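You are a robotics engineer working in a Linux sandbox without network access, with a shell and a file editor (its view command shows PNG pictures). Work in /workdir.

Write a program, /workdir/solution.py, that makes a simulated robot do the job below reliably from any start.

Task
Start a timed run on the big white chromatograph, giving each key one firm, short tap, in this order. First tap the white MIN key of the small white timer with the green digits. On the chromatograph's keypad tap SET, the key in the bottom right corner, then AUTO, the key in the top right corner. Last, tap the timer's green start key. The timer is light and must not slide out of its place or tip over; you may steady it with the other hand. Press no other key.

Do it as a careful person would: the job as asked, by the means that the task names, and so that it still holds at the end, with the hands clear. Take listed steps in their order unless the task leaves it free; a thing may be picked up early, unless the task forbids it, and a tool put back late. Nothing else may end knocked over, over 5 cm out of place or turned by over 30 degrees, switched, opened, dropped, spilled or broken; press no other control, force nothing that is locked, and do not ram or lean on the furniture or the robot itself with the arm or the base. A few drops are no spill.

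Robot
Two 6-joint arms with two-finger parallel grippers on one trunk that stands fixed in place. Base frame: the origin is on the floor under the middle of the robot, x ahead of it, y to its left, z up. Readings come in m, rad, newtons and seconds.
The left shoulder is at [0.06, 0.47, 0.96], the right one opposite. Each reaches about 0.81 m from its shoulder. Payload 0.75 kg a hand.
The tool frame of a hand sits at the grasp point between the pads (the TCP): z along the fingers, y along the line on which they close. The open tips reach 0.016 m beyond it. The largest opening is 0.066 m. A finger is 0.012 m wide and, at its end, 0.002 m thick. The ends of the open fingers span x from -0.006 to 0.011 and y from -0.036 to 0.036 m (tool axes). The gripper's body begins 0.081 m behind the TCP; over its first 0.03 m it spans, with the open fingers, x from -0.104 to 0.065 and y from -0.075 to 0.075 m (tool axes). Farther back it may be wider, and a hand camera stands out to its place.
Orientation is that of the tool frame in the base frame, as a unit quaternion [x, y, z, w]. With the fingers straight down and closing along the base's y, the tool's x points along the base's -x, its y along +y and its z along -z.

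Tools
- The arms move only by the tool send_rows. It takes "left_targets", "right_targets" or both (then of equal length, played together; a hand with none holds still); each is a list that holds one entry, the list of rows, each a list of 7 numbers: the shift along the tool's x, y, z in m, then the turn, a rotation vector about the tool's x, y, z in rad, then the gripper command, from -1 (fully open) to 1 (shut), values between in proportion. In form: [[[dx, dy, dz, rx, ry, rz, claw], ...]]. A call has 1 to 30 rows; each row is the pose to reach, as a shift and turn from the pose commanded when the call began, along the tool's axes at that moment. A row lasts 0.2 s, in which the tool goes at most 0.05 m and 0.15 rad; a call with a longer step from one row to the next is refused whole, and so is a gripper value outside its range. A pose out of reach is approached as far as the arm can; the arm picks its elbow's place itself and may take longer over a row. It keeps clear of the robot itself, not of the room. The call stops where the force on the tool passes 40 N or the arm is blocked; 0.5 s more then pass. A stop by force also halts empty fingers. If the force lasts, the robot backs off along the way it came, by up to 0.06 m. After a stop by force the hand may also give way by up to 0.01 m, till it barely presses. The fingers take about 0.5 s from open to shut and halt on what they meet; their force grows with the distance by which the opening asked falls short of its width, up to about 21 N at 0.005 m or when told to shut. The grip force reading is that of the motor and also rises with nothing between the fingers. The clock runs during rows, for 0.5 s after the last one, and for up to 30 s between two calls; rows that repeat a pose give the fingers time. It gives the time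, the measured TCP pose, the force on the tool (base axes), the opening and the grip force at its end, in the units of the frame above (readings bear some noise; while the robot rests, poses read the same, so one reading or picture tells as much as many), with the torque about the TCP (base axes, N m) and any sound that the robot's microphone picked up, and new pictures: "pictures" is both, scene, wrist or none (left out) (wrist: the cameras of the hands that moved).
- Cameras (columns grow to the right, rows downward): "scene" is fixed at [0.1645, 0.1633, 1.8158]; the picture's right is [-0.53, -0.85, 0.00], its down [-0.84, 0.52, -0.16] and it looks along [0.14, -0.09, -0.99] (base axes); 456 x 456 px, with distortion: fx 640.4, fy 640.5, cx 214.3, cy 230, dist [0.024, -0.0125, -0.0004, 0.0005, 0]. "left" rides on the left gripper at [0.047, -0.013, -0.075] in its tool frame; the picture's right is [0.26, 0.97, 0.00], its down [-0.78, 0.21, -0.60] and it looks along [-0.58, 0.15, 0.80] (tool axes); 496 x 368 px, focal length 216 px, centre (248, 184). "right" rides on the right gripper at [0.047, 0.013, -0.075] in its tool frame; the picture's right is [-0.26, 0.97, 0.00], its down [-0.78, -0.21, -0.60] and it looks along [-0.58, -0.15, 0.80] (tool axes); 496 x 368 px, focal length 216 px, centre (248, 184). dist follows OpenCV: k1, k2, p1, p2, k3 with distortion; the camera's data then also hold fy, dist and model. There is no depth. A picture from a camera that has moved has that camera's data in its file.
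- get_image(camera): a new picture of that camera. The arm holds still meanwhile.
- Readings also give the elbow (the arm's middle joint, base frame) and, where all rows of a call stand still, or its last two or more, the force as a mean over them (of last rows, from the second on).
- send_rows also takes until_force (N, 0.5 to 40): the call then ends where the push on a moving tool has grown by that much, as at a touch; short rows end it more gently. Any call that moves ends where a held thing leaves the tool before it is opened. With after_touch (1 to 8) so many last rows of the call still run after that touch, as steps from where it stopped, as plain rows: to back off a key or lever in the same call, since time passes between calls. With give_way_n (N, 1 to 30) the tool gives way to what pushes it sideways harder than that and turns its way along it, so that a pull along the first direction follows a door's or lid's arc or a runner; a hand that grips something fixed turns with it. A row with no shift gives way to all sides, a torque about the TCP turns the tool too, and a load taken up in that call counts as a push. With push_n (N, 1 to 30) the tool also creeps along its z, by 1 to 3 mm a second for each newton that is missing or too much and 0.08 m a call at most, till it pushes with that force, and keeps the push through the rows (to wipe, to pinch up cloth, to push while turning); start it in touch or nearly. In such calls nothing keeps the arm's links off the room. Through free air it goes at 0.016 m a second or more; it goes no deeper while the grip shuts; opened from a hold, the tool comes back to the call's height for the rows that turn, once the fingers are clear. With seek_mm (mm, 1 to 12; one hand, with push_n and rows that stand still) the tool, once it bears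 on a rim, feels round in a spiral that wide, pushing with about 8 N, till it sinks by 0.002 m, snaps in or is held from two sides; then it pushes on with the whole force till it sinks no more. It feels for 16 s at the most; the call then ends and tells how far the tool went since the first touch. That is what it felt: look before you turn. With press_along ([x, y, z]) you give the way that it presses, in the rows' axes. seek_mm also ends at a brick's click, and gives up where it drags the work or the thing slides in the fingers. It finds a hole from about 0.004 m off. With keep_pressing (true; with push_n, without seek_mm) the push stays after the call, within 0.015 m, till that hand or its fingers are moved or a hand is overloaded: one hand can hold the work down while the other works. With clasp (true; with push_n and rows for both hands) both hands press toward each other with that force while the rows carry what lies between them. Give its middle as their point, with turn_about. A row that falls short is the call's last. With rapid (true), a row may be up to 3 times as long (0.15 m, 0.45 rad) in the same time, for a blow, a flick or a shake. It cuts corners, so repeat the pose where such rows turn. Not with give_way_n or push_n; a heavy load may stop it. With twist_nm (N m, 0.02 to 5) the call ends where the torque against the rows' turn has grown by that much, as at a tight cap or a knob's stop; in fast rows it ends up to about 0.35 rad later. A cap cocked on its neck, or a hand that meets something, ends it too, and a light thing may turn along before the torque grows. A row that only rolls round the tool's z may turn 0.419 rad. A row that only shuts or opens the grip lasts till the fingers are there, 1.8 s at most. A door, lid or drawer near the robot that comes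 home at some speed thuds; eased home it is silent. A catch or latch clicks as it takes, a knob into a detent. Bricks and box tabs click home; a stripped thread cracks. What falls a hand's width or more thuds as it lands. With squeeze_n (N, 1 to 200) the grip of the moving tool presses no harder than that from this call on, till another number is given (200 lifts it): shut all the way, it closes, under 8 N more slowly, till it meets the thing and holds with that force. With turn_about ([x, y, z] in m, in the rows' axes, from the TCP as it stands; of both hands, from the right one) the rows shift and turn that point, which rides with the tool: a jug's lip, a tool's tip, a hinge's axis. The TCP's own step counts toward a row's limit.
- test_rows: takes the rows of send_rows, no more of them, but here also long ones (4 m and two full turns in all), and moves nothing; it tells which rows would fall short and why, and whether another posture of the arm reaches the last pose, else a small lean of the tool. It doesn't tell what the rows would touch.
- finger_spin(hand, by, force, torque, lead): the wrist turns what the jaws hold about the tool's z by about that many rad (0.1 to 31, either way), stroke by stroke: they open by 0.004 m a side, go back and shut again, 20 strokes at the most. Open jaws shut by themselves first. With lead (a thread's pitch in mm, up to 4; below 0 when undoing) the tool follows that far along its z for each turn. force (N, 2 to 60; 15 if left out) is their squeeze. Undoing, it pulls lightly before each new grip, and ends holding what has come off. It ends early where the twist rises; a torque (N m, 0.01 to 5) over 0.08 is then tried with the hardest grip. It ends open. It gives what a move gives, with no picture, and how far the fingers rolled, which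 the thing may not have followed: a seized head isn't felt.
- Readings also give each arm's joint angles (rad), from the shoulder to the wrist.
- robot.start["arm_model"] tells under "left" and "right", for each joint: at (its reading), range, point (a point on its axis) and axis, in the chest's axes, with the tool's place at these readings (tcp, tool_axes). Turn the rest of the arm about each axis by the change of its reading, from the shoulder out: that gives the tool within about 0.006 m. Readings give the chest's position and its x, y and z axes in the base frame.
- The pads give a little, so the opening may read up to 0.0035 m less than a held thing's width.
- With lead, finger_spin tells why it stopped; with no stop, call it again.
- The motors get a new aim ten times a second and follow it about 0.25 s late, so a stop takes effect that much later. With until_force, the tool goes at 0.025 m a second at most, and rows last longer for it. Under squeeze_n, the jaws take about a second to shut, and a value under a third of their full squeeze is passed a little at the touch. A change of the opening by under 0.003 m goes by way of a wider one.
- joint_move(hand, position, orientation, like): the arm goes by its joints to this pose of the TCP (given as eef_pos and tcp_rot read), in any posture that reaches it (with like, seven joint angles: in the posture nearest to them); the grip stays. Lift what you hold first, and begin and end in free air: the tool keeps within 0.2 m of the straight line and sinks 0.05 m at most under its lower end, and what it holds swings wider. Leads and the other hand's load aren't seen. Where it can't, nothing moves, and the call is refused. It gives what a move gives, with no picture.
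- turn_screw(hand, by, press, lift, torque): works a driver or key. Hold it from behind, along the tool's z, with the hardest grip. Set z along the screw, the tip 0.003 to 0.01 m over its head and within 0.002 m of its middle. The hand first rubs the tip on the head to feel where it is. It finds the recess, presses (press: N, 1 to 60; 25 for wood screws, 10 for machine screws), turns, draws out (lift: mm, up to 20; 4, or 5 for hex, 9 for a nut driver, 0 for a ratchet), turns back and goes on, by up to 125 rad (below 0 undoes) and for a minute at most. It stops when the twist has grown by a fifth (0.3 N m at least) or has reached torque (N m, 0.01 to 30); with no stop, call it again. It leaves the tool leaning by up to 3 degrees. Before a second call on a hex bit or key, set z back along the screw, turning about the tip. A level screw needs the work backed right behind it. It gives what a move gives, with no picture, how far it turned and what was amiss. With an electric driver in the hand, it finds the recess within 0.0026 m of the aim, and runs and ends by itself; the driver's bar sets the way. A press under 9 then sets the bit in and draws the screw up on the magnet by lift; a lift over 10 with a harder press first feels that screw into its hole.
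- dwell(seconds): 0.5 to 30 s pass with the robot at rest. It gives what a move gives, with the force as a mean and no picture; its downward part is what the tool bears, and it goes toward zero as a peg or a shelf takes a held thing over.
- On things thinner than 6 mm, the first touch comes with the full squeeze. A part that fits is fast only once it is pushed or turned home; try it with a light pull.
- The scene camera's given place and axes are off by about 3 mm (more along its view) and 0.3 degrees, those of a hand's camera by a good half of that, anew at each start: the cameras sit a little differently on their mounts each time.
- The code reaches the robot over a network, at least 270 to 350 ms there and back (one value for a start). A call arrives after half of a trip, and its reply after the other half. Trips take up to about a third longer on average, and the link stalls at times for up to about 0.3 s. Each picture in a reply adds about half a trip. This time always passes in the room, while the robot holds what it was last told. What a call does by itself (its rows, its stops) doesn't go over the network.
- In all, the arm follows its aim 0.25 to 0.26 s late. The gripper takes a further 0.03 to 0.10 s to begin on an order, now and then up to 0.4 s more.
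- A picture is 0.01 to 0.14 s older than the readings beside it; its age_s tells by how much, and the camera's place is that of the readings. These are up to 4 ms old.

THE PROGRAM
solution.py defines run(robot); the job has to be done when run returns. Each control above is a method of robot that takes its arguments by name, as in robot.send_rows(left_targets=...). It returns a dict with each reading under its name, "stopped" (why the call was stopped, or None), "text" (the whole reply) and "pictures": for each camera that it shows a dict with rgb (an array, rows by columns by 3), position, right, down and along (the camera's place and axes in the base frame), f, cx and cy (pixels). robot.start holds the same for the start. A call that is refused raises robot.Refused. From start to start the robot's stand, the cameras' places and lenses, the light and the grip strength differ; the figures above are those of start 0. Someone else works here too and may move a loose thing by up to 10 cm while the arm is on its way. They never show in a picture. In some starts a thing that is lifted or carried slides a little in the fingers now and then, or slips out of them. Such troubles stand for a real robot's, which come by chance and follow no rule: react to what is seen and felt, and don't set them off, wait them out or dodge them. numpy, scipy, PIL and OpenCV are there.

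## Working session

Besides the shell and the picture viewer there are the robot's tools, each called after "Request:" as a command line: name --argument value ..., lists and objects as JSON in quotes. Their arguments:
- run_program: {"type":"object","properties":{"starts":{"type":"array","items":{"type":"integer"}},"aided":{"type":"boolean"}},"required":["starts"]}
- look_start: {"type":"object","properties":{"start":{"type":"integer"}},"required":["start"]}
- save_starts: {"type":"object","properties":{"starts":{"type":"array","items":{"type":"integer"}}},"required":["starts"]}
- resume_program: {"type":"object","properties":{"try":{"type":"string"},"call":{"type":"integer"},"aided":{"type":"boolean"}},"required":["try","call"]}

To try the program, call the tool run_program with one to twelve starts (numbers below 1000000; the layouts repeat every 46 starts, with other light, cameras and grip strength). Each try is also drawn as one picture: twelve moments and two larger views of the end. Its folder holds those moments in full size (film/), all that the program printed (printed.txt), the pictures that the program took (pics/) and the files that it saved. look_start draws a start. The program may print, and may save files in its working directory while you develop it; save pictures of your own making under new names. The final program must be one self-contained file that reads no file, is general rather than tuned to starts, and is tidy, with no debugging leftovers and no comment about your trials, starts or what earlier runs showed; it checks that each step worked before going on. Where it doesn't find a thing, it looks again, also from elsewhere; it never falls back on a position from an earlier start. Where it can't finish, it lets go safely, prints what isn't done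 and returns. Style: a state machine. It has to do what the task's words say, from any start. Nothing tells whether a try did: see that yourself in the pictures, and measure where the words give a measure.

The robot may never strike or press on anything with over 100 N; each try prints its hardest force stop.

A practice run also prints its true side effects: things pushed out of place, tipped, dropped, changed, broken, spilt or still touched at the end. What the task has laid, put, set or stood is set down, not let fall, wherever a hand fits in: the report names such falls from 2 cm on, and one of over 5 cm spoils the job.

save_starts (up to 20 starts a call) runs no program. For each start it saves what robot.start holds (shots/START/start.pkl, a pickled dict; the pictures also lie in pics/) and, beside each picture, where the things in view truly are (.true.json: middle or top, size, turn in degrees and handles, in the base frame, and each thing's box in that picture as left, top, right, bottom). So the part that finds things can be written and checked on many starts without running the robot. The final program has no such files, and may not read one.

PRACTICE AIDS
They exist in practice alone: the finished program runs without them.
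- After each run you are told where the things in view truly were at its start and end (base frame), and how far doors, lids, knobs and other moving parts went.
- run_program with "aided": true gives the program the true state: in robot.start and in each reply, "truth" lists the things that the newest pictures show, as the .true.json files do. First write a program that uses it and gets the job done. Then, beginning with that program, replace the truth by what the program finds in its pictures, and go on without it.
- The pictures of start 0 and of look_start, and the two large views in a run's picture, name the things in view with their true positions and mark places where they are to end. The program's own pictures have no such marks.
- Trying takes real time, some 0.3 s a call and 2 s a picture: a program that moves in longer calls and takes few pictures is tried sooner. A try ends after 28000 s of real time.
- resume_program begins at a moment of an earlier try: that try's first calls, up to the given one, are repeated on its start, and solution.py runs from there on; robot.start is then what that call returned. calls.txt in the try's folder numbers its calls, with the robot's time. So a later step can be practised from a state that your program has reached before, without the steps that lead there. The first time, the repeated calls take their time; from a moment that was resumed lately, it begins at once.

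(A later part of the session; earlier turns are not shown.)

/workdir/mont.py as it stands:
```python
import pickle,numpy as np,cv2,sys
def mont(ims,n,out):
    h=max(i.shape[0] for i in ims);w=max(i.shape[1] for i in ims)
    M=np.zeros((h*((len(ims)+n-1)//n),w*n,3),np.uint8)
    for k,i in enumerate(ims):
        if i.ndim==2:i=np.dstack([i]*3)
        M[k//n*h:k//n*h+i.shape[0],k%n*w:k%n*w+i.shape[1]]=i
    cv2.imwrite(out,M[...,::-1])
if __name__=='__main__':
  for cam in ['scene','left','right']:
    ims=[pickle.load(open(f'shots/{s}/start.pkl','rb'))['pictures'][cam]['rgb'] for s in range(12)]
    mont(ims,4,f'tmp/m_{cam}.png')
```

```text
6 right t 12.1 err [-1.9568 -0.5278  3.7997] [ 0.0044 -0.1144 -0.0571] F [-9.9, -10.1, 5.2] q [0.874, 0.695, 0.0, 1.606, -0.838, 0.463, 1.306] None
7 right t 13.9 err [-1.4201 -0.0906  3.3882] [ 0.0198  0.0327 -0.1751] F [-9.9, -10.2, 6.1] q [0.862, 0.747, 0.0, 1.564, -0.85, 0.449, 1.311] None
8 right t 16.5 err [ 2.8  0.6 -5.3] [-0.2585  0.4718 -0.2398] F [9.8, 11.2, -3.8] q [0.942, 0.141, 0.0, 1.953, -0.628, 0.656, 1.114] None
9 left t 17.9 err [ 2.5 -1.8 -5.8] [0.6881 0.5722 0.0009] F [11.8, -12.9, 8.2] q [0.88, -0.054, 0.0, 1.445, -0.002, 1.778, 0.878] None
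10 left t 21.2 err [0.6 0.5 5.2] [-0.9443 -0.1759  0.0205] F [3.1, 1.5, 5.3] q [1.316, -0.173, 0.0, 2.429, -1.548, 0.976, 2.175] None
11 left t 23.6 err [-0.4098 -0.6966  3.037 ] [-0.1835  0.0641 -0.0324] F [-4.2, 7.3, 8.1] q [1.215, 0.424, 0.0, 2.323, -1.955, 1.004, 2.749] None
12 left t 25.2 err [0.0751 0.5698 5.2147] [-0.5123 -0.3167  0.1875] F [-5.8, 7.9, 6.4] q [1.122, 0.471, 0.0, 2.248, -2.035, 0.965, 2.742] None
13 left t 26.8 err [0.5094 0.1648 5.3877] [-0.5123 -0.3167  0.1875] F [-5.9, 7.9, 7.7] q [1.073, 0.503, 0.0, 2.196, -2.072, 0.937, 2.731] None
14 left t 28.4 err [ 2.2902  0.6034 -8.263 ] [ 1.1555  0.3386 -0.1204] F [3.8, -7.7, -13.1] q [1.206, 0.459, 0.0, 2.313, -1.967, 1.002, 2.752] None
15 left t 30.8 err [  0.5902   1.7034 -10.063 ] [1.3754 0.3156 0.1652] F [1.2, -1.1, -9.5] q [1.213, -0.058, 0.0, 2.201, -1.496, 0.906, 1.979] None
16 left t 32.4 err [-1.4249  3.1698  1.7147] [-0.1694 -0.0973  0.1226] F [-6.9, 10.6, 0.6] q [1.122, -0.019, 0.0, 2.14, -1.541, 0.824, 1.979] None
17 left t 34.0 err [-2.4906  2.9648  2.0877] [-0.1793 -0.1917  0.1292] F [-6.7, 10.0, 0.6] q [1.077, 0.023, 0.0, 2.1, -1.567, 0.787, 1.983] None
18 left t 35.6 err [ 1.6902 -2.3966 -6.163 ] [ 0.5702  0.2404 -0.0951] F [6.7, -12.0, -4.8] q [1.211, -0.058, 0.0, 2.187, -1.494, 0.899, 1.977] None

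start 3: the program ran to its end; ended at 38 s after 18 calls; force stops 0; side effects: none; picture: runs/007_start3/film.png
truly, at the start (base frame, m): timer min key middle [0.501, 0.0, 0.738], slid to -0.0 (shut 0.0, open 0.002); set key on the white chromatograph middle [0.432, 0.188, 0.837], slid to -0.0 (shut 0.0, open 0.002); auto key on the white chromatograph middle [0.432, 0.188, 1.017], slid to -0.0 (shut 0.0, open 0.002); timer start key middle [0.501, -0.03, 0.738], slid to -0.0 (shut 0.0, open 0.002); start key on the white chromatograph middle [0.432, 0.28, 1.017], slid to -0.0 (shut 0.0, open 0.002); stop key on the white chromatograph middle [0.432, 0.234, 1.017], slid to -0.0 (shut 0.0, open 0.002); heat key on the white chromatograph middle [0.432, 0.28, 0.981], slid to -0.0 (shut 0.0, open 0.002); cool key on the white chromatograph middle [0.432, 0.234, 0.981], slid to -0.0 (shut 0.0, open 0.002); ignite key on the white chromatograph middle [0.432, 0.188, 0.981], slid to -0.0 (shut 0.0, open 0.002); seven key on the white chromatograph middle [0.432, 0.28, 0.945], slid to -0.0 (shut 0.0, open 0.002); eight key on the white chromatograph middle [0.432, 0.234, 0.945], slid to -0.0 (shut 0.0, open 0.002); nine key on the white chromatograph middle [0.432, 0.188, 0.945], slid to -0.0 (shut 0.0, open 0.002); sampler carousel middle [0.54, 0.235, 1.214], turned to 0.0 degrees (shut 0.0, open 360.0); four key on the white chromatograph middle [0.432, 0.28, 0.909], slid to -0.0 (shut 0.0, open 0.002); five key on the white chromatograph middle [0.432, 0.234, 0.909], slid to -0.0 (shut 0.0, open 0.002); six key on the white chromatograph middle [0.432, 0.188, 0.909], slid to -0.0 (shut 0.0, open 0.002)
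truly, at the end (base frame, m): timer min key middle [0.501, 0.0, 0.738], slid to -0.0 (shut 0.0, open 0.002); set key on the white chromatograph middle [0.432, 0.188, 0.837], slid to -0.0 (shut 0.0, open 0.002); auto key on the white chromatograph middle [0.432, 0.188, 1.017], slid to -0.0 (shut 0.0, open 0.002); timer start key middle [0.501, -0.03, 0.738], slid to -0.0 (shut 0.0, open 0.002); stop key on the white chromatograph middle [0.432, 0.234, 1.017], slid to -0.0 (shut 0.0, open 0.002); cool key on the white chromatograph middle [0.432, 0.234, 0.981], slid to -0.0 (shut 0.0, open 0.002); ignite key on the white chromatograph middle [0.432, 0.188, 0.981], slid to -0.0 (shut 0.0, open 0.002); start key on the white chromatograph middle [0.432, 0.28, 1.017], slid to -0.0 (shut 0.0, open 0.002); heat key on the white chromatograph middle [0.432, 0.28, 0.981], slid to -0.0 (shut 0.0, open 0.002); eight key on the white chromatograph middle [0.432, 0.234, 0.945], slid to -0.0 (shut 0.0, open 0.002); nine key on the white chromatograph middle [0.432, 0.188, 0.945], slid to -0.0 (shut 0.0, open 0.002); seven key on the white chromatograph middle [0.432, 0.28, 0.945], slid to -0.0 (shut 0.0, open 0.002); five key on the white chromatograph middle [0.432, 0.234, 0.909], slid to -0.0 (shut 0.0, open 0.002); six key on the white chromatograph middle [0.432, 0.188, 0.909], slid to -0.0 (shut 0.0, open 0.002); four key on the white chromatograph middle [0.432, 0.28, 0.909], slid to -0.0 (shut 0.0, open 0.002); two key on the white chromatograph middle [0.432, 0.234, 0.873], slid to -0.0 (shut 0.0, open 0.002)
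truly, parts that move: timer min key slides from 0 (shut) to 2 (open) mm: -0 at the start, -0 to -0 on the way, -0 at the end; set key on the white chromatograph slides from 0 (shut) to 2 (open) mm: -0 at the start, -0 to -0 on the way, -0 at the end; auto key on the white chromatograph slides from 0 (shut) to 2 (open) mm: -0 at the start, -0 to -0 on the way, -0 at the end; timer start key slides from 0 (shut) to 2 (open) mm: -0 at the start, -0 to -0 on the way, -0 at the end; start key on the white chromatograph slides from 0 (shut) to 2 (open) mm: -0 at the start, -0 to -0 on the way, -0 at the end; stop key on the white chromatograph slides from 0 (shut) to 2 (open) mm: -0 at the start, -0 to -0 on the way, -0 at the end; heat key on the white chromatograph slides from 0 (shut) to 2 (open) mm: -0 at the start, -0 to -0 on the way, -0 at the end; cool key on the white chromatograph slides from 0 (shut) to 2 (open) mm: -0 at the start, -0 to -0 on the way, -0 at the end
.649, 0.731, 1.178] None
2 right t 6.7 err [-1.0847 -3.623  -3.4811] [-0.9639  0.0134 -0.1189] F [-10.6, -14.2, 4.6] q [0.991, 0.803, 0.0, 1.302, -0.665, 0.682, 1.175] None
3 right t 8.6 err [-1.1568 -3.6278 -3.7003] [-0.9979  0.0089 -0.0106] F [-9.3, -13.7, 5.2] q [0.969, 0.885, 0.0, 1.239, -0.672, 0.656, 1.169] None
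4 right t 10.4 err [-0.2201 -3.0906 -4.2118] [-0.9236  0.0187  0.1319] F [-12.0, -16.0, 5.9] q [0.956, 0.942, 0.0, 1.183, -0.667, 0.646, 1.154] None
5 right t 12.2 err [ -1.0847  -5.423  -22.8811] [-2.1397  0.9207  0.1616] F [11.0, 17.1, -8.6] q [0.955, 0.771, 0.0, 1.436, -0.717, 0.602, 1.213] None
6 right t 14.1 err [-1.2568 -3.4278 -3.6003] [-0.7458  0.2972 -0.1642] F [-9.5, -12.9, 5.1] q [0.934, 0.812, 0.0, 1.388, -0.723, 0.578, 1.215] None
7 right t 15.9 err [-1.4201 -3.6906 -3.5118] [-0.6374  0.3115 -0.13  ] F [-9.8, -11.3, 6.1] q [0.922, 0.862, 0.0, 1.347, -0.728, 0.564, 1.213] None
8 right t 18.6 err [  1.   -0.3 -12.8] [-1.6018  0.4053 -0.1777] F [9.2, 13.2, -4.8] q [1.023, 0.278, 0.0, 1.784, -0.634, 0.747, 1.155] None
9 left t 20.1 err [ 2.5 -1.6 -2. ] [ 0.8034  0.6859 -0.0019] F [11.2, -8.0, 8.8] q [0.775, -0.169, 0.0, 1.557, 0.002, 1.782, 0.771] None
10 left t 23.3 err [ 1.8 -0.3  4. ] [-0.7223 -0.1992 -0.1048] F [2.5, 0.6, 6.7] q [1.251, -0.332, 0.0, 2.58, -1.58, 0.927, 2.159] None
11 left t 25.8 err [-0.0098 -0.2966  2.137 ] [-0.0253  0.0475 -0.0631] F [-3.2, 6.1, 7.2] q [1.147, 0.365, 0.0, 2.494, -2.087, 1.031, 2.876] None
12 left t 27.4 err [-0.2249  0.2698  3.4147] [-0.5291 -0.475   0.1844] F [-6.5, 7.3, 6.2] q [1.045, 0.415, 0.0, 2.414, -2.178, 0.998, 2.873] None
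13 left t 29.0 err [-0.6906 -0.2352  3.5877] [-0.543  -0.3134  0.0294] F [-6.1, 6.7, 5.7] q [0.995, 0.445, 0.0, 2.361, -2.22, 0.97, 2.862] None
14 left t 30.6 err [ 2.2902 -0.3966 -5.363 ] [ 0.8333  0.3084 -0.0689] F [5.7, -7.1, -10.7] q [1.14, 0.393, 0.0, 2.482, -2.094, 1.031, 2.876] None
15 left t 33.0 err [ 0.8902  2.2034 -7.863 ] [0.9155 0.2042 0.4126] F [-0.3, -1.2, -9.1] q [1.143, -0.209, 0.0, 2.356, -1.534, 0.848, 1.988] None
16 left t 34.6 err [-1.1249  2.3698 -0.0853] [-0.0849 -0.2016  0.1929] F [-9.1, 8.5, -0.3] q [1.044, -0.15, 0.0, 2.295, -1.607, 0.761, 2.014] None
17 left t 36.2 err [-2.5906  2.2648  1.1877] [-0.1793 -0.1917  0.1292] F [-9.0, 7.9, 0.2] q [0.997, -0.105, 0.0, 2.255, -1.642, 0.721, 2.025] None
18 left t 37.9 err [ 0.7902 -1.9966 -4.163 ] [ 0.0791  0.1321 -0.0061] F [7.6, -10.7, -2.6] q [1.148, -0.211, 0.0, 2.346, -1.534, 0.845, 1.99] None

start 5: the program ran to its end; ended at 36 s after 18 calls; force stops 0; side effects: none; picture: runs/007_start5/film.png
truly, at the start (base frame, m): timer min key middle [0.501, -0.05, 0.738], slid to -0.0 (shut 0.0, open 0.002); set key on the white chromatograph middle [0.432, 0.138, 0.837], slid to -0.0 (shut 0.0, open 0.002); auto key on the white chromatograph middle [0.432, 0.138, 1.017], slid to -0.0 (shut 0.0, open 0.002); timer start key middle [0.501, -0.08, 0.738], slid to -0.0 (shut 0.0, open 0.002); stop key on the white chromatograph middle [0.432, 0.184, 1.017], slid to -0.0 (shut 0.0, open 0.002); start key on the white chromatograph middle [0.432, 0.23, 1.017], slid to -0.0 (shut 0.0, open 0.002); cool key on the white chromatograph middle [0.432, 0.184, 0.981], slid to -0.0 (shut 0.0, open 0.002); heat key on the white chromatograph middle [0.432, 0.23, 0.981], slid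 to -0.0 (shut 0.0, open 0.002); ignite key on the white chromatograph middle [0.432, 0.138, 0.981], slid to -0.0 (shut 0.0, open 0.002); eight key on the white chromatograph middle [0.432, 0.184, 0.945], slid to -0.0 (shut 0.0, open 0.002); seven key on the white chromatograph middle [0.432, 0.23, 0.945], slid to -0.0 (shut 0.0, open 0.002); nine key on the white chromatograph middle [0.432, 0.138, 0.945], slid to -0.0 (shut 0.0, open 0.002); five key on the white chromatograph middle [0.432, 0.184, 0.909], slid to -0.0 (shut 0.0, open 0.002); four key on the white chromatograph middle [0.432, 0.23, 0.909], slid to -0.0 (shut 0.0, open 0.002); six key on the white chromatograph middle [0.432, 0.138, 0.909], slid to -0.0 (shut 0.0, open 0.002); sampler carousel middle [0.54, 0.185, 1.214], turned to 0.0 degrees (shut 0.0, open 360.0)
truly, at the end (base frame, m): timer min key middle [0.501, -0.05, 0.738], slid to -0.0 (shut 0.0, open 0.002); set key on the white chromatograph middle [0.432, 0.138, 0.837], slid to -0.0 (shut 0.0, open 0.002); auto key on the white chromatograph middle [0.432, 0.138, 1.017], slid to -0.0 (shut 0.0, open 0.002); timer start key middle [0.501, -0.08, 0.738], slid to -0.0 (shut 0.0, open 0.002); stop key on the white chromatograph middle [0.432, 0.184, 1.017], slid to -0.0 (shut 0.0, open 0.002); cool key on the white chromatograph middle [0.432, 0.184, 0.981], slid to -0.0 (shut 0.0, open 0.002); ignite key on the white chromatograph middle [0.432, 0.138, 0.981], slid to -0.0 (shut 0.0, open 0.002); start key on the white chromatograph middle [0.432, 0.23, 1.017], slid to -0.0 (shut 0.0, open 0.002); heat key on the white chromatograph middle [0.432, 0.23, 0.981], slid to -0.0 (shut 0.0, open 0.002); eight key on the white chromatograph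 middle [0.432, 0.184, 0.945], slid to -0.0 (shut 0.0, open 0.002); nine key on the white chromatograph middle [0.432, 0.138, 0.945], slid to -0.0 (shut 0.0, open 0.002); seven key on the white chromatograph middle [0.432, 0.23, 0.945], slid to -0.0 (shut 0.0, open 0.002); five key on the white chromatograph middle [0.432, 0.184, 0.909], slid to -0.0 (shut 0.0, open 0.002); six key on the white chromatograph middle [0.432, 0.138, 0.909], slid to -0.0 (shut 0.0, open 0.002); four key on the white chromatograph middle [0.432, 0.23, 0.909], slid to -0.0 (shut 0.0, open 0.002); two key on the white chromatograph middle [0.432, 0.184, 0.873], slid to -0.0 (shut 0.0, open 0.002)
truly, parts that move: timer min key slides from 0 (shut) to 2 (open) mm: -0 at the start, -0 to -0 on the way, -0 at the end; set key on the white chromatograph slides from 0 (shut) to 2 (open) mm: -0 at the start, -0 to -0 on the way, -0 at the end; auto key on the white chromatograph slides from 0 (shut) to 2 (open) mm: -0 at the start, -0 to -0 on the way, -0 at the end; timer start key slides from 0 (shut) to 2 (open) mm: -0 at the start, -0 to -0 on the way, -0 at the end; stop key on the white chromatograph slides from 0 (shut) to 2 (open) mm: -0 at the start, -0 to -0 on the way, -0 at the end; start key on the white chromatograph slides from 0 (shut) to 2 (open) mm: -0 at the start, -0 to -0 on the way, -0 at the end; cool key on the white chromatograph slides from 0 (shut) to 2 (open) mm: -0 at the start, -0 to -0 on the way, -0 at the end; heat key on the white chromatograph slides from 0 (shut) to 2 (open) mm: -0 at the start, -0 to -0 on the way, -0 at the end
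61, -0.677, 0.621, 1.185] None
2 right t 4.9 err [-2.0847 -0.523   3.9189] [0.1738 0.2735 0.0105] F [-11.3, -14.0, 5.2] q [0.932, 0.668, 0.0, 1.541, -0.731, 0.553, 1.23] None
3 right t 6.8 err [-2.1568  0.6722  4.4997] [ 0.0939  0.0424 -0.0326] F [-11.3, -12.9, 5.7] q [0.915, 0.754, 0.0, 1.478, -0.757, 0.531, 1.246] None
4 right t 8.7 err [-1.9201  0.3094  3.4882] [ 0.0939  0.0424 -0.0326] F [-10.9, -14.2, 6.5] q [0.902, 0.806, 0.0, 1.44, -0.77, 0.513, 1.25] None
5 right t 10.5 err [ -2.9847   0.177  -13.7811] [-0.8547  1.124  -0.1612] F [11.6, 15.2, -8.9] q [0.895, 0.649, 0.0, 1.646, -0.794, 0.49, 1.278] None
6 right t 12.2 err [-2.7568  0.1722  4.7997] [-0.0429  0.2449 -0.0578] F [-10.4, -11.1, 6.6] q [0.876, 0.691, 0.0, 1.604, -0.82, 0.468, 1.29] None
7 right t 14.1 err [-3.3201 -0.0906  3.9882] [-0.1172  0.2352 -0.2004] F [-10.8, -10.9, 6.6] q [0.864, 0.744, 0.0, 1.567, -0.841, 0.45, 1.304] None
8 right t 16.7 err [ 0.6  1.5 -6.6] [-0.3669  0.4575 -0.274 ] F [10.7, 13.0, -3.6] q [0.949, 0.145, 0.0, 1.955, -0.632, 0.661, 1.122] None
9 left t 18.2 err [ 3.4 -1.6 -4.8] [ 1.0312  0.6874 -0.0007] F [11.4, -12.4, 8.9] q [0.911, 0.003, 0.0, 1.372, 0.0, 1.801, 0.909] None
10 left t 21.4 err [ 1.6 -0.3  4.9] [-0.7386 -0.0375  0.1511] F [1.9, -0.3, 6.3] q [1.318, -0.168, 0.0, 2.424, -1.541, 0.981, 2.169] None
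11 left t 23.9 err [-1.4098  0.5034  2.437 ] [-0.1     0.2466 -0.1403] F [-3.7, 7.9, 7.4] q [1.22, 0.422, 0.0, 2.328, -1.951, 1.002, 2.751] None
12 left t 25.5 err [-1.5249  0.3698  5.0147] [-0.4221 -0.0707  0.0896] F [-6.7, 8.5, 6.0] q [1.129, 0.468, 0.0, 2.251, -2.026, 0.963, 2.742] None
13 left t 27.1 err [-1.6906 -0.0352  3.7877] [-0.4221 -0.0707  0.0896] F [-6.7, 8.8, 6.7] q [1.08, 0.501, 0.0, 2.201, -2.066, 0.937, 2.735] None
14 left t 28.7 err [ 0.0902 -0.3966 -7.063 ] [ 1.0079  0.4499 -0.0964] F [5.8, -9.0, -11.6] q [1.216, 0.456, 0.0, 2.313, -1.953, 1.004, 2.749] None
15 left t 31.1 err [-1.1098 -0.4966 -9.063 ] [ 1.2606  0.4234 -0.0634] F [-0.1, -0.8, -8.9] q [1.222, -0.059, 0.0, 2.196, -1.484, 0.909, 1.972] None
16 left t 32.8 err [-3.8249  1.8698  2.3147] [-0.1528  0.0609  0.1258] F [-6.9, 9.8, -0.2] q [1.133, -0.021, 0.0, 2.138, -1.529, 0.834, 1.972] None
17 left t 34.5 err [-3.1906  1.2648  2.8877] [-0.0891  0.0542  0.0313] F [-8.3, 10.3, -0.2] q [1.082, 0.023, 0.0, 2.096, -1.555, 0.791, 1.972] None
18 left t 36.1 err [ 0.7902 -1.7966 -4.763 ] [0.3484 0.2637 0.0301] F [6.4, -12.7, -3.3] q [1.216, -0.065, 0.0, 2.187, -1.485, 0.902, 1.972] None

start 7: the program ran to its end; ended at 37 s after 18 calls; force stops 0; side effects: none; picture: runs/007_start7/film.png
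truly, at the start (base frame, m): timer min key middle [0.551, -0.05, 0.738], slid to -0.0 (shut 0.0, open 0.002); set key on the white chromatograph middle [0.482, 0.138, 0.837], slid to -0.0 (shut 0.0, open 0.002); auto key on the white chromatograph middle [0.482, 0.138, 1.017], slid to -0.0 (shut 0.0, open 0.002); timer start key middle [0.551, -0.08, 0.738], slid to -0.0 (shut 0.0, open 0.002); stop key on the white chromatograph middle [0.482, 0.184, 1.017], slid to -0.0 (shut 0.0, open 0.002); start key on the white chromatograph middle [0.482, 0.23, 1.017], slid to -0.0 (shut 0.0, open 0.002); cool key on the white chromatograph middle [0.482, 0.184, 0.981], slid to -0.0 (shut 0.0, open 0.002); heat key on the white chromatograph middle [0.482, 0.23, 0.981], slid to -0.0 (shut 0.0, open 0.002); ignite key on the white chromatograph middle [0.482, 0.138, 0.981], slid to -0.0 (shut 0.0, open 0.002); eight key on the white chromatograph middle [0.482, 0.184, 0.945], slid to -0.0 (shut 0.0, open 0.002); seven key on the white chromatograph middle [0.482, 0.23, 0.945], slid to -0.0 (shut 0.0, open 0.002); nine key on the white chromatograph middle [0.482, 0.138, 0.945], slid to -0.0 (shut 0.0, open 0.002); wash vial middle [0.555, 0.15, 1.223], turned -91.0 degrees; five key on the white chromatograph middle [0.482, 0.184, 0.909], slid to -0.0 (shut 0.0, open 0.002); four key on the white chromatograph middle [0.482, 0.23, 0.909], slid to -0.0 (shut 0.0, open 0.002); six key on the white chromatograph middle [0.482, 0.138, 0.909], slid to -0.0 (shut 0.0, open 0.002)
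truly, at the end (base frame, m): timer min key middle [0.551, -0.05, 0.738], slid to -0.0 (shut 0.0, open 0.002); auto key on the white chromatograph middle [0.482, 0.138, 1.017], slid to -0.0 (shut 0.0, open 0.002); timer start key middle [0.551, -0.08, 0.738], slid to -0.0 (shut 0.0, open 0.002); stop key on the white chromatograph middle [0.482, 0.184, 1.017], slid to -0.0 (shut 0.0, open 0.002); cool key on the white chromatograph middle [0.482, 0.184, 0.981], slid to -0.0 (shut 0.0, open 0.002); ignite key on the white chromatograph middle [0.482, 0.138, 0.981], slid to -0.0 (shut 0.0, open 0.002); start key on the white chromatograph middle [0.482, 0.23, 1.017], slid to -0.0 (shut 0.0, open 0.002); heat key on the white chromatograph middle [0.482, 0.23, 0.981], slid to -0.0 (shut 0.0, open 0.002); eight key on the white chromatograph middle [0.482, 0.184, 0.945], slid to -0.0 (shut 0.0, open 0.002); nine key on the white chromatograph middle [0.482, 0.138, 0.945], slid to -0.0 (shut 0.0, open 0.002); seven key on the white chromatograph middle [0.482, 0.23, 0.945], slid to -0.0 (shut 0.0, open 0.002); timer clear key middle [0.551, -0.11, 0.738], slid to -0.0 (shut 0.0, open 0.002); wash vial middle [0.555, 0.15, 1.223], turned -91.0 degrees; bench timer middle [0.575, -0.08, 0.737], turned -90.0 degrees; sampler carousel middle [0.59, 0.185, 1.214], turned to 0.0 degrees (shut 0.0, open 360.0); white chromatograph mains switch middle [0.477, 0.172, 0.764], turned to 7.0 degrees (shut -7.0, open 7.0)
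truly, parts that move: timer min key slides from 0 (shut) to 2 (open) mm: -0 at the start, -0 to -0 on the way, -0 at the end; set key on the white chromatograph slides from 0 (shut) to 2 (open) mm: -0 at the start, -0 to -0 on the way, -0 at the end; auto key on the white chromatograph slides from 0 (shut) to 2 (open) mm: -0 at the start, -0 to -0 on the way, -0 at the end; timer start key slides from 0 (shut) to 2 (open) mm: -0 at the start, -0 to -0 on the way, -0 at the end; stop key on the white chromatograph slides from 0 (shut) to 2 (open) mm: -0 at the start, -0 to -0 on the way, -0 at the end; start key on the white chromatograph slides from 0 (shut) to 2 (open) mm: -0 at the start, -0 to -0 on the way, -0 at the end; cool key on the white chromatograph slides from 0 (shut) to 2 (open) mm: -0 at the start, -0 to -0 on the way, -0 at the end; heat key on the white chromatograph slides from 0 (shut) to 2 (open) mm: -0 at the start, -0 to -0 on the way, -0 at the end
 0.0, 1.607, -0.578, 0.627, 1.005] None
2 right t 5.2 err [-1.4847 -0.123   2.2189] [0.1549 0.4157 0.0007] F [-12.1, -12.7, 4.4] q [0.852, 0.764, 0.0, 1.358, -0.602, 0.583, 1.025] None
3 right t 7.1 err [-1.7568 -0.2278  2.1997] [ 0.2974  0.4345 -0.0734] F [-10.9, -11.8, 5.7] q [0.834, 0.848, 0.0, 1.29, -0.609, 0.559, 1.026] None
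4 right t 8.9 err [-2.4201 -0.8906  1.9882] [ 0.2974  0.4345 -0.0734] F [-10.9, -12.6, 5.9] q [0.824, 0.901, 0.0, 1.246, -0.611, 0.55, 1.019] None
5 right t 10.8 err [ -3.1847  -1.423  -16.4811] [-0.6184  1.2658 -0.1968] F [12.5, 14.8, -8.0] q [0.812, 0.737, 0.0, 1.478, -0.651, 0.504, 1.059] None
6 right t 12.8 err [-2.0568  0.2722  3.1997] [ 0.0808  0.406  -0.1417] F [-11.2, -10.1, 5.5] q [0.796, 0.784, 0.0, 1.419, -0.654, 0.492, 1.052] None
7 right t 14.6 err [-2.7201  0.9094  2.7882] [ 0.1491  0.4151 -0.3585] F [-11.2, -11.6, 6.0] q [0.787, 0.838, 0.0, 1.372, -0.658, 0.483, 1.052] None
8 right t 17.3 err [ 1.8 -0.4 -7.9] [-0.2573  0.727  -0.3533] F [11.1, 11.0, -3.5] q [0.838, 0.236, 0.0, 1.827, -0.548, 0.637, 0.955] None
9 left t 18.8 err [ 3.  -2.2 -5.5] [ 0.8026  0.5721 -0.0001] F [10.3, -12.5, 9.4] q [0.922, 0.014, 0.0, 1.363, -0.002, 1.794, 0.92] None
10 left t 22.2 err [ 0.  -1.1  4.9] [-0.9137 -0.1791  0.1787] F [0.6, -0.7, 7.0] q [1.133, -0.113, 0.0, 2.365, -1.662, 0.836, 2.173] None
11 left t 24.6 err [0.5902 0.5034 1.937 ] [ 0.2373  0.1155 -0.0369] F [-5.1, 6.7, 7.4] q [1.063, 0.457, 0.0, 2.243, -2.08, 0.925, 2.723] None
12 left t 26.3 err [0.0751 0.3698 3.2147] [-0.1387 -0.1005  0.2809] F [-8.0, 8.4, 5.8] q [0.988, 0.513, 0.0, 2.149, -2.133, 0.881, 2.709] None
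13 left t 27.9 err [-0.0906  0.6648  2.3877] [-0.1387 -0.1005  0.2809] F [-7.0, 8.4, 6.0] q [0.949, 0.55, 0.0, 2.089, -2.159, 0.853, 2.697] None
14 left t 29.6 err [ 1.9902  1.1034 -6.863 ] [1.1497 0.595  0.1288] F [6.3, -8.0, -10.4] q [1.058, 0.483, 0.0, 2.232, -2.079, 0.923, 2.717] None
15 left t 32.1 err [  0.0902   1.3034 -10.563 ] [1.4643 0.5621 0.4784] F [2.0, -0.3, -8.3] q [1.066, 0.007, 0.0, 2.119, -1.545, 0.784, 1.943] None
16 left t 33.7 err [-2.6249  1.7698  0.6147] [0.258  0.0177 0.128 ] F [-7.7, 9.2, 0.0] q [0.993, 0.059, 0.0, 2.044, -1.583, 0.717, 1.943] None
17 left t 35.4 err [-3.0906  2.6648  1.1877] [-0.0276  0.0477  0.3478] F [-8.7, 9.6, 0.1] q [0.953, 0.103, 0.0, 1.997, -1.599, 0.681, 1.943] None
18 left t 37.1 err [ 1.9902 -1.9966 -7.363 ] [ 0.9278  0.2985 -0.0051] F [8.3, -12.4, -3.0] q [1.063, 0.009, 0.0, 2.11, -1.552, 0.775, 1.946] None

start 8: the program ran to its end; ended at 36 s after 18 calls; force stops 0; side effects: none; picture: runs/007_start8/film.png
truly, at the start (base frame, m): timer min key middle [0.501, -0.05, 0.738], slid to -0.0 (shut 0.0, open 0.002); set key on the white chromatograph middle [0.432, 0.138, 0.837], slid to -0.0 (shut 0.0, open 0.002); auto key on the white chromatograph middle [0.432, 0.138, 1.017], slid to -0.0 (shut 0.0, open 0.002); timer start key middle [0.501, -0.08, 0.738], slid to -0.0 (shut 0.0, open 0.002); start key on the white chromatograph middle [0.432, 0.23, 1.017], slid to -0.0 (shut 0.0, open 0.002); stop key on the white chromatograph middle [0.432, 0.184, 1.017], slid to -0.0 (shut 0.0, open 0.002); heat key on the white chromatograph middle [0.432, 0.23, 0.981], slid to -0.0 (shut 0.0, open 0.002); cool key on the white chromatograph middle [0.432, 0.184, 0.981], slid to -0.0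 (shut 0.0, open 0.002); ignite key on the white chromatograph middle [0.432, 0.138, 0.981], slid to -0.0 (shut 0.0, open 0.002); seven key on the white chromatograph middle [0.432, 0.23, 0.945], slid to -0.0 (shut 0.0, open 0.002); eight key on the white chromatograph middle [0.432, 0.184, 0.945], slid to -0.0 (shut 0.0, open 0.002); nine key on the white chromatograph middle [0.432, 0.138, 0.945], slid to -0.0 (shut 0.0, open 0.002); wash vial middle [0.505, 0.15, 1.223], turned -91.0 degrees; four key on the white chromatograph middle [0.432, 0.23, 0.909], slid to -0.0 (shut 0.0, open 0.002); five key on the white chromatograph middle [0.432, 0.184, 0.909], slid to -0.0 (shut 0.0, open 0.002); six key on the white chromatograph middle [0.432, 0.138, 0.909], slid to -0.0 (shut 0.0, open 0.002)
truly, at the end (base frame, m): timer min key middle [0.501, -0.05, 0.738], slid to -0.0 (shut 0.0, open 0.002); set key on the white chromatograph middle [0.432, 0.138, 0.837], slid to -0.0 (shut 0.0, open 0.002); auto key on the white chromatograph middle [0.432, 0.138, 1.017], slid to -0.0 (shut 0.0, open 0.002); timer start key middle [0.501, -0.08, 0.738], slid to -0.0 (shut 0.0, open 0.002); stop key on the white chromatograph middle [0.432, 0.184, 1.017], slid to -0.0 (shut 0.0, open 0.002); ignite key on the white chromatograph middle [0.432, 0.138, 0.981], slid to -0.0 (shut 0.0, open 0.002); cool key on the white chromatograph middle [0.432, 0.184, 0.981], slid to -0.0 (shut 0.0, open 0.002); nine key on the white chromatograph middle [0.432, 0.138, 0.945], slid to -0.0 (shut 0.0, open 0.002); start key on the white chromatograph middle [0.432, 0.23, 1.017], slid to -0.0 (shut 0.0, open 0.002); eight key on the white chromatograph middle [0.432, 0.184, 0.945], slid to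 -0.0 (shut 0.0, open 0.002); heat key on the white chromatograph middle [0.432, 0.23, 0.981], slid to -0.0 (shut 0.0, open 0.002); six key on the white chromatograph middle [0.432, 0.138, 0.909], slid to -0.0 (shut 0.0, open 0.002); seven key on the white chromatograph middle [0.432, 0.23, 0.945], slid to -0.0 (shut 0.0, open 0.002); five key on the white chromatograph middle [0.432, 0.184, 0.909], slid to -0.0 (shut 0.0, open 0.002); four key on the white chromatograph middle [0.432, 0.23, 0.909], slid to -0.0 (shut 0.0, open 0.002); three key on the white chromatograph middle [0.432, 0.138, 0.873], slid to -0.0 (shut 0.0, open 0.002)
truly, parts that move: timer min key slides from 0 (shut) to 2 (open) mm: -0 at the start, -0 to -0 on the way, -0 at the end; set key on the white chromatograph slides from 0 (shut) to 2 (open) mm: -0 at the start, -0 to -0 on the way, -0 at the end; auto key on the white chromatograph slides from 0 (shut) to 2 (open) mm: -0 at the start, -0 to -0 on the way, -0 at the end; timer start key slides from 0 (shut) to 2 (open) mm: -0 at the start, -0 to -0 on the way, -0 at the end; start key on the white chromatograph slides from 0 (shut) to 2 (open) mm: -0 at the start, -0 to -0 on the way, -0 at the end; stop key on the white chromatograph slides from 0 (shut) to 2 (open) mm: -0 at the start, -0 to -0 on the way, -0 at the end; heat key on the white chromatograph slides from 0 (shut) to 2 (open) mm: -0 at the start, -0 to -0 on the way, -0 at the end; cool key on the white chromatograph slides from 0 (shut) to 2 (open) mm: -0 at the start, -0 to -0 on the way, -0 at the end
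.969, 0.372, 0.0, 1.754, -0.677, 0.628, 1.192] None
2 right t 5.0 err [-1.7847 -0.523   4.4189] [ 0.0797  0.1508 -0.0281] F [-8.8, -11.1, 4.6] q [0.934, 0.668, 0.0, 1.539, -0.733, 0.559, 1.23] None
3 right t 6.8 err [-1.7568  0.5722  4.3997] [ 0.2211 -0.0859  0.0113] F [-7.6, -8.1, 5.7] q [0.913, 0.754, 0.0, 1.48, -0.761, 0.525, 1.246] None
4 right t 8.6 err [-1.9201  0.4094  5.0882] [0.2022 0.0567 0.0015] F [-10.4, -10.9, 7.4] q [0.902, 0.803, 0.0, 1.44, -0.766, 0.515, 1.246] None
5 right t 10.4 err [ -2.7847  -1.923  -14.3811] [-0.7622  0.9917 -0.009 ] F [10.5, 15.2, -8.1] q [0.892, 0.648, 0.0, 1.655, -0.805, 0.483, 1.285] None
6 right t 12.2 err [-2.4568 -0.2278  3.8997] [-0.0485  0.0237  0.0415] F [-9.0, -10.8, 5.9] q [0.874, 0.693, 0.0, 1.606, -0.833, 0.461, 1.299] None
7 right t 14.0 err [-2.3201  0.5094  3.8882] [-0.0485  0.0237  0.0415] F [-9.1, -10.0, 6.8] q [0.862, 0.745, 0.0, 1.566, -0.848, 0.445, 1.307] None
8 right t 16.6 err [ 0.4  2.7 -7.1] [-0.3867  0.3445 -0.17  ] F [9.3, 11.0, -5.3] q [0.951, 0.147, 0.0, 1.955, -0.639, 0.658, 1.129] None
9 left t 18.0 err [ 2.7 -2.8 -5. ] [0.6885 0.5718 0.1141] F [10.3, -12.5, 8.4] q [0.883, -0.045, 0.0, 1.431, 0.0, 1.784, 0.881] None
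10 left t 21.4 err [0.8 0.1 5.6] [-0.9819  0.0836  0.1115] F [2.7, -0.5, 7.0] q [1.314, -0.173, 0.0, 2.423, -1.538, 0.974, 2.164] None
11 left t 23.8 err [0.2902 2.2034 3.037 ] [-0.0154  0.142  -0.0698] F [-3.8, 8.3, 6.9] q [1.21, 0.419, 0.0, 2.33, -1.958, 1.0, 2.749] None
12 left t 25.4 err [0.3751 2.5698 3.5147] [-0.2499 -0.2489  0.2139] F [-6.5, 8.4, 6.1] q [1.117, 0.473, 0.0, 2.251, -2.039, 0.963, 2.744] None
13 left t 27.0 err [-0.1906  0.2648  3.9877] [-0.1793 -0.1917  0.1292] F [-6.2, 8.0, 6.4] q [1.075, 0.504, 0.0, 2.196, -2.068, 0.935, 2.726] None
14 left t 28.6 err [ 2.2902  0.7034 -6.863 ] [ 1.1661  0.4333 -0.1271] F [5.8, -10.1, -11.5] q [1.206, 0.454, 0.0, 2.313, -1.962, 0.998, 2.745] None
15 left t 31.0 err [  0.8902   1.2034 -10.363 ] [1.4497 0.4036 0.0641] F [1.6, -0.5, -9.0] q [1.211, -0.058, 0.0, 2.197, -1.489, 0.902, 1.97] None
16 left t 32.6 err [-1.3249  3.6698  1.4147] [0.0361 0.041  0.2533] F [-6.5, 10.8, 0.3] q [1.121, -0.019, 0.0, 2.138, -1.536, 0.826, 1.972] None
17 left t 34.2 err [-1.6906  2.4648  1.2877] [0.0054 0.0443 0.0951] F [-8.0, 9.7, 0.4] q [1.075, 0.026, 0.0, 2.096, -1.562, 0.785, 1.974] None
18 left t 35.8 err [ 1.8902 -1.1966 -6.463 ] [ 0.8229  0.2138 -0.0621] F [8.1, -11.6, -3.1] q [1.21, -0.058, 0.0, 2.189, -1.492, 0.899, 1.972] None

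start 9: the program ran to its end; ended at 39 s after 18 calls; force stops 0; side effects: none; picture: runs/007_start9/film.png
truly, at the start (base frame, m): timer min key middle [0.501, 0.0, 0.738], slid to -0.0 (shut 0.0, open 0.002); set key on the white chromatograph middle [0.432, 0.188, 0.837], slid to -0.0 (shut 0.0, open 0.002); auto key on the white chromatograph middle [0.432, 0.188, 1.017], slid to -0.0 (shut 0.0, open 0.002); timer start key middle [0.501, -0.03, 0.738], slid to -0.0 (shut 0.0, open 0.002); start key on the white chromatograph middle [0.432, 0.28, 1.017], slid to -0.0 (shut 0.0, open 0.002); stop key on the white chromatograph middle [0.432, 0.234, 1.017], slid to -0.0 (shut 0.0, open 0.002); wash vial middle [0.505, 0.2, 1.223], turned -91.0 degrees; heat key on the white chromatograph middle [0.432, 0.28, 0.981], slid to -0.0 (shut 0.0, open 0.002); disc tray middle [0.502, -0.573, 1.04], slid to 0.0 (shut 0.0, open 0.145); cool key on the white chromatograph middle [0.432, 0.234, 0.981], slid to -0.0 (shut 0.0, open 0.002); sampler carousel middle [0.54, 0.235, 1.214], turned to 0.0 degrees (shut 0.0, open 360.0); ignite key on the white chromatograph middle [0.432, 0.188, 0.981], slid to -0.0 (shut 0.0, open 0.002); seven key on the white chromatograph middle [0.432, 0.28, 0.945], slid to -0.0 (shut 0.0, open 0.002); eight key on the white chromatograph middle [0.432, 0.234, 0.945], slid to -0.0 (shut 0.0, open 0.002); nine key on the white chromatograph middle [0.432, 0.188, 0.945], slid to -0.0 (shut 0.0, open 0.002); four key on the white chromatograph middle [0.432, 0.28, 0.909], slid to -0.0 (shut 0.0, open 0.002)
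truly, at the end (base frame, m): timer min key middle [0.501, 0.0, 0.738], slid to -0.0 (shut 0.0, open 0.002); set key on the white chromatograph middle [0.432, 0.188, 0.837], slid to -0.0 (shut 0.0, open 0.002); auto key on the white chromatograph middle [0.432, 0.188, 1.017], slid to -0.0 (shut 0.0, open 0.002); timer start key middle [0.501, -0.03, 0.738], slid to -0.0 (shut 0.0, open 0.002); stop key on the white chromatograph middle [0.432, 0.234, 1.017], slid to -0.0 (shut 0.0, open 0.002); ignite key on the white chromatograph middle [0.432, 0.188, 0.981], slid to -0.0 (shut 0.0, open 0.002); cool key on the white chromatograph middle [0.432, 0.234, 0.981], slid to -0.0 (shut 0.0, open 0.002); start key on the white chromatograph middle [0.432, 0.28, 1.017], slid to -0.0 (shut 0.0, open 0.002); nine key on the white chromatograph middle [0.432, 0.188, 0.945], slid to -0.0 (shut 0.0, open 0.002); eight key on the white chromatograph middle [0.432, 0.234, 0.945], slid to -0.0 (shut 0.0, open 0.002); heat key on the white chromatograph middle [0.432, 0.28, 0.981], slid to -0.0 (shut 0.0, open 0.002); seven key on the white chromatograph middle [0.432, 0.28, 0.945], slid to -0.0 (shut 0.0, open 0.002); six key on the white chromatograph middle [0.432, 0.188, 0.909], slid to -0.0 (shut 0.0, open 0.002); five key on the white chromatograph middle [0.432, 0.234, 0.909], slid to -0.0 (shut 0.0, open 0.002); four key on the white chromatograph middle [0.432, 0.28, 0.909], slid to -0.0 (shut 0.0, open 0.002); three key on the white chromatograph middle [0.432, 0.188, 0.873], slid to -0.0 (shut 0.0, open 0.002)
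truly, parts that move: timer min key slides from 0 (shut) to 2 (open) mm: -0 at the start, -0 to -0 on the way, -0 at the end; set key on the white chromatograph slides from 0 (shut) to 2 (open) mm: -0 at the start, -0 to -0 on the way, -0 at the end; auto key on the white chromatograph slides from 0 (shut) to 2 (open) mm: -0 at the start, -0 to -0 on the way, -0 at the end; timer start key slides from 0 (shut) to 2 (open) mm: -0 at the start, -0 to -0 on the way, -0 at the end; start key on the white chromatograph slides from 0 (shut) to 2 (open) mm: -0 at the start, -0 to -0 on the way, -0 at the end; stop key on the white chromatograph slides from 0 (shut) to 2 (open) mm: -0 at the start, -0 to -0 on the way, -0 at the end; heat key on the white chromatograph slides from 0 (shut) to 2 (open) mm: -0 at the start, -0 to -0 on the way, -0 at the end; disc tray slides from 0 (shut) to 145 (open) mm: 0 at the start, 0 to 0 on the way, 0 at the end
.564, -0.649, 0.726, 1.18] None
2 right t 6.7 err [-3.3847 -3.123  -5.2811] [-0.9285  0.2732 -0.3409] F [-11.1, -15.7, 5.1] q [0.995, 0.805, 0.0, 1.306, -0.667, 0.682, 1.185] None
3 right t 8.6 err [-3.5568 -3.9278 -4.6003] [-0.8895  0.0232  0.0236] F [-10.8, -16.3, 5.0] q [0.972, 0.883, 0.0, 1.248, -0.677, 0.653, 1.178] None
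4 right t 10.4 err [-2.2201 -4.4906 -3.3118] [-1.0722 -0.0009 -0.1531] F [-12.8, -16.0, 5.7] q [0.96, 0.934, 0.0, 1.197, -0.679, 0.646, 1.171] None
5 right t 12.3 err [ -2.0847  -6.323  -22.0811] [-2.282   0.9018  0.2358] F [11.6, 17.2, -8.1] q [0.955, 0.766, 0.0, 1.445, -0.721, 0.602, 1.215] None
6 right t 14.2 err [-0.2568 -3.8278 -3.7003] [-0.6873  0.1601  0.0964] F [-11.5, -15.5, 5.5] q [0.932, 0.812, 0.0, 1.389, -0.724, 0.572, 1.211] None
7 right t 16.0 err [-0.4201 -4.5906 -2.8118] [-1.0111  0.3726 -0.1197] F [-11.5, -13.4, 6.7] q [0.92, 0.86, 0.0, 1.347, -0.724, 0.567, 1.204] None
8 right t 18.7 err [  3.1   1.3 -11.4] [-1.5258  0.6702 -0.1487] F [10.1, 13.3, -3.8] q [1.019, 0.283, 0.0, 1.768, -0.623, 0.752, 1.143] None
9 left t 20.1 err [ 4.3 -2.7 -2.9] [0.3442 0.458  0.    ] F [11.2, -7.5, 9.8] q [0.679, -0.187, 0.0, 1.361, 0.002, 1.988, 0.677] None
10 left t 23.5 err [ 1.4 -0.9  4.9] [-1.0081 -0.1692  0.115 ] F [2.1, -0.5, 7.6] q [1.255, -0.33, 0.0, 2.578, -1.58, 0.93, 2.162] None
11 left t 25.9 err [ 0.1902 -0.4966  2.837 ] [ 0.137  -0.2249  0.0678] F [-4.9, 7.9, 8.9] q [1.15, 0.363, 0.0, 2.491, -2.08, 1.033, 2.869] None
12 left t 27.5 err [ 0.9751 -2.1302  2.2147] [-0.2764 -0.5015  0.2173] F [-7.0, 6.9, 6.7] q [1.047, 0.424, 0.0, 2.402, -2.173, 0.998, 2.866] None
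13 left t 29.2 err [ 0.0094 -0.9352  2.8877] [-0.1652 -0.3532  0.2842] F [-6.8, 8.3, 6.8] q [0.997, 0.45, 0.0, 2.356, -2.215, 0.972, 2.855] None
14 left t 30.8 err [ 2.2902 -1.0966 -7.963 ] [1.1701 0.1773 0.0346] F [5.9, -9.1, -13.1] q [1.143, 0.405, 0.0, 2.475, -2.087, 1.035, 2.875] None
15 left t 33.2 err [ 0.2902  0.5034 -8.163 ] [1.47   0.3057 0.2289] F [-0.3, -2.0, -9.4] q [1.15, -0.204, 0.0, 2.353, -1.531, 0.853, 1.977] None
16 left t 34.9 err [-2.4249  2.0698  2.5147] [ 0.137  -0.2249  0.0678] F [-9.1, 9.3, 0.2] q [1.049, -0.155, 0.0, 2.292, -1.595, 0.766, 1.997] None
17 left t 36.6 err [-2.0906  1.2648  1.0877] [ 0.0733 -0.2182  0.1622] F [-9.5, 8.8, -0.6] q [0.997, -0.099, 0.0, 2.251, -1.639, 0.723, 2.021] None
18 left t 38.2 err [ 1.9902 -1.8966 -3.463 ] [0.6791 0.069  0.1236] F [9.3, -11.6, -1.9] q [1.145, -0.208, 0.0, 2.339, -1.529, 0.846, 1.974] None

start 10: the program ran to its end; ended at 37 s after 18 calls; force stops 0; side effects: none; picture: runs/007_start10/film.png
truly, at the start (base frame, m): timer min key middle [0.551, -0.05, 0.738], slid to -0.0 (shut 0.0, open 0.002); set key on the white chromatograph middle [0.482, 0.138, 0.837], slid to -0.0 (shut 0.0, open 0.002); auto key on the white chromatograph middle [0.482, 0.138, 1.017], slid to -0.0 (shut 0.0, open 0.002); timer start key middle [0.551, -0.08, 0.738], slid to -0.0 (shut 0.0, open 0.002); stop key on the white chromatograph middle [0.482, 0.184, 1.017], slid to -0.0 (shut 0.0, open 0.002); start key on the white chromatograph middle [0.482, 0.23, 1.017], slid to -0.0 (shut 0.0, open 0.002); cool key on the white chromatograph middle [0.482, 0.184, 0.981], slid to -0.0 (shut 0.0, open 0.002); heat key on the white chromatograph middle [0.482, 0.23, 0.981], slid to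 -0.0 (shut 0.0, open 0.002); ignite key on the white chromatograph middle [0.482, 0.138, 0.981], slid to -0.0 (shut 0.0, open 0.002); eight key on the white chromatograph middle [0.482, 0.184, 0.945], slid to -0.0 (shut 0.0, open 0.002); seven key on the white chromatograph middle [0.482, 0.23, 0.945], slid to -0.0 (shut 0.0, open 0.002); nine key on the white chromatograph middle [0.482, 0.138, 0.945], slid to -0.0 (shut 0.0, open 0.002); wash vial middle [0.555, 0.15, 1.223], turned -91.0 degrees; five key on the white chromatograph middle [0.482, 0.184, 0.909], slid to -0.0 (shut 0.0, open 0.002); four key on the white chromatograph middle [0.482, 0.23, 0.909], slid to -0.0 (shut 0.0, open 0.002); six key on the white chromatograph middle [0.482, 0.138, 0.909], slid to -0.0 (shut 0.0, open 0.002)
truly, at the end (base frame, m): timer min key middle [0.551, -0.05, 0.738], slid to -0.0 (shut 0.0, open 0.002); set key on the white chromatograph middle [0.482, 0.138, 0.837], slid to -0.0 (shut 0.0, open 0.002); auto key on the white chromatograph middle [0.482, 0.138, 1.017], slid to -0.0 (shut 0.0, open 0.002); timer start key middle [0.551, -0.08, 0.738], slid to -0.0 (shut 0.0, open 0.002); stop key on the white chromatograph middle [0.482, 0.184, 1.017], slid to -0.0 (shut 0.0, open 0.002); cool key on the white chromatograph middle [0.482, 0.184, 0.981], slid to -0.0 (shut 0.0, open 0.002); start key on the white chromatograph middle [0.482, 0.23, 1.017], slid to -0.0 (shut 0.0, open 0.002); ignite key on the white chromatograph middle [0.482, 0.138, 0.981], slid to -0.0 (shut 0.0, open 0.002); heat key on the white chromatograph middle [0.482, 0.23, 0.981], slid to -0.0 (shut 0.0, open 0.002); eight key on the white chromatograph middle [0.482, 0.184, 0.945], slid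 to -0.0 (shut 0.0, open 0.002); nine key on the white chromatograph middle [0.482, 0.138, 0.945], slid to -0.0 (shut 0.0, open 0.002); seven key on the white chromatograph middle [0.482, 0.23, 0.945], slid to -0.0 (shut 0.0, open 0.002); five key on the white chromatograph middle [0.482, 0.184, 0.909], slid to -0.0 (shut 0.0, open 0.002); six key on the white chromatograph middle [0.482, 0.138, 0.909], slid to -0.0 (shut 0.0, open 0.002); four key on the white chromatograph middle [0.482, 0.23, 0.909], slid to -0.0 (shut 0.0, open 0.002); two key on the white chromatograph middle [0.482, 0.184, 0.873], slid to -0.0 (shut 0.0, open 0.002)
truly, parts that move: timer min key slides from 0 (shut) to 2 (open) mm: -0 at the start, -0 to -0 on the way, -0 at the end; set key on the white chromatograph slides from 0 (shut) to 2 (open) mm: -0 at the start, -0 to -0 on the way, -0 at the end; auto key on the white chromatograph slides from 0 (shut) to 2 (open) mm: -0 at the start, -0 to -0 on the way, -0 at the end; timer start key slides from 0 (shut) to 2 (open) mm: -0 at the start, -0 to -0 on the way, -0 at the end; stop key on the white chromatograph slides from 0 (shut) to 2 (open) mm: -0 at the start, -0 to -0 on the way, -0 at the end; start key on the white chromatograph slides from 0 (shut) to 2 (open) mm: -0 at the start, -0 to -0 on the way, -0 at the end; cool key on the white chromatograph slides from 0 (shut) to 2 (open) mm: -0 at the start, -0 to -0 on the way, -0 at the end; heat key on the white chromatograph slides from 0 (shut) to 2 (open) mm: -0 at the start, -0 to -0 on the way, -0 at the end
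.0, 1.609, -0.588, 0.632, 1.018] None
2 right t 5.2 err [-2.4847 -0.823   3.0189] [-0.3124  0.3542 -0.0275] F [-12.3, -13.5, 5.0] q [0.855, 0.761, 0.0, 1.361, -0.611, 0.588, 1.031] None
3 right t 7.1 err [-1.6568 -0.6278  4.0997] [-0.0617  0.3872 -0.0676] F [-13.6, -13.5, 6.8] q [0.834, 0.845, 0.0, 1.288, -0.607, 0.567, 1.018] None
4 right t 9.0 err [-1.5201 -1.6906  2.9882] [-0.076   0.4957 -0.0631] F [-14.4, -13.9, 6.3] q [0.822, 0.901, 0.0, 1.241, -0.606, 0.557, 1.009] None
5 right t 10.8 err [ -4.5847  -0.823  -15.6811] [-1.1395  1.0863 -0.0129] F [10.2, 13.1, -8.6] q [0.819, 0.735, 0.0, 1.48, -0.667, 0.513, 1.072] None
6 right t 12.7 err [-3.7568 -0.9278  2.1997] [-0.1227  0.0139 -0.1009] F [-11.4, -11.8, 6.2] q [0.798, 0.782, 0.0, 1.431, -0.681, 0.487, 1.073] None
7 right t 14.5 err [-3.0201  0.2094  2.5882] [ 0.0055  0.141  -0.1707] F [-12.3, -10.9, 6.6] q [0.789, 0.838, 0.0, 1.377, -0.679, 0.48, 1.07] None
8 right t 17.4 err [-0.7  0.9 -9.5] [-0.3813  0.5661 -0.2696] F [10.6, 12.5, -3.4] q [0.846, 0.234, 0.0, 1.834, -0.562, 0.635, 0.97] None
9 left t 18.9 err [ 1.3 -2.8 -4.3] [0.5734 0.4578 0.0006] F [11.6, -12.7, 9.7] q [0.923, 0.003, 0.0, 1.374, 0.0, 1.791, 0.92] None
10 left t 22.1 err [-0.2 -2.1  4.4] [-0.7904  0.0635 -0.172 ] F [0.8, -2.4, 6.7] q [1.131, -0.112, 0.0, 2.365, -1.662, 0.829, 2.171] None
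11 left t 24.6 err [-4.9098  1.3034  2.737 ] [ 0.3277  0.3616 -0.1348] F [-5.6, 9.6, 6.7] q [1.075, 0.447, 0.0, 2.255, -2.066, 0.925, 2.719] None
12 left t 26.2 err [-4.6249  2.1698  1.3147] [ 0.147  -0.1305  0.0611] F [-8.2, 8.6, 6.7] q [0.995, 0.511, 0.0, 2.164, -2.136, 0.892, 2.717] None
13 left t 27.9 err [-3.8906  1.9648  2.4877] [-0.2332 -0.0906  0.2171] F [-8.6, 9.5, 6.1] q [0.955, 0.545, 0.0, 2.103, -2.161, 0.862, 2.705] None
14 left t 29.6 err [ 0.1902  0.4034 -5.563 ] [0.9338 0.362  0.0048] F [7.5, -9.6, -9.8] q [1.063, 0.48, 0.0, 2.236, -2.079, 0.927, 2.723] None
15 left t 32.0 err [ -0.6098   2.7034 -12.063 ] [1.4969 0.5585 0.2255] F [-0.1, 1.4, -9.7] q [1.065, 0.003, 0.0, 2.129, -1.553, 0.782, 1.953] None
16 left t 33.7 err [-4.1249  3.4698  0.5147] [-0.0013 -0.0195  0.0852] F [-9.4, 9.4, -0.2] q [0.993, 0.052, 0.0, 2.054, -1.588, 0.716, 1.951] None
17 left t 35.3 err [-3.9906  1.1648  0.4877] [-0.2067  0.1622  0.2137] F [-10.0, 10.5, -0.7] q [0.956, 0.105, 0.0, 1.997, -1.6, 0.684, 1.948] None
18 left t 37.0 err [-0.0098 -2.5966 -5.563 ] [0.6011 0.2372 0.0631] F [9.3, -11.5, -1.1] q [1.068, 0.003, 0.0, 2.112, -1.55, 0.778, 1.95] None
```

```bash
cd /workdir; cat > v.py <<'E'
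import pickle,numpy as np,cv2
from mont import mont
ims=[]
for s in [0,2,3,5,7,8,9,10]:
    L=pickle.load(open(f'runs/007_start{s}/log.pkl','rb'))
    for i in (1,2,3,4,6,7):
        im=L[i][2]['pictures']['right']['rgb'][::-1,::-1]
        ims.append(np.ascontiguousarray(im[140:330,130:450]))
    if s==7: print([t for l in L for t in l[2].get('truth',[]) if t['name']=='bench timer'][0])
mont(ims,6,'tmp/a.png')
E
python3 v.py
```

```text
{'name': 'bench timer', 'centre': [0.575, -0.08, 0.737], 'size': [0.11, 0.06, 0.06], 'yaw': -90.0, 'tilt': 0, 'foot_top_z': [0.707, 0.767]}
```

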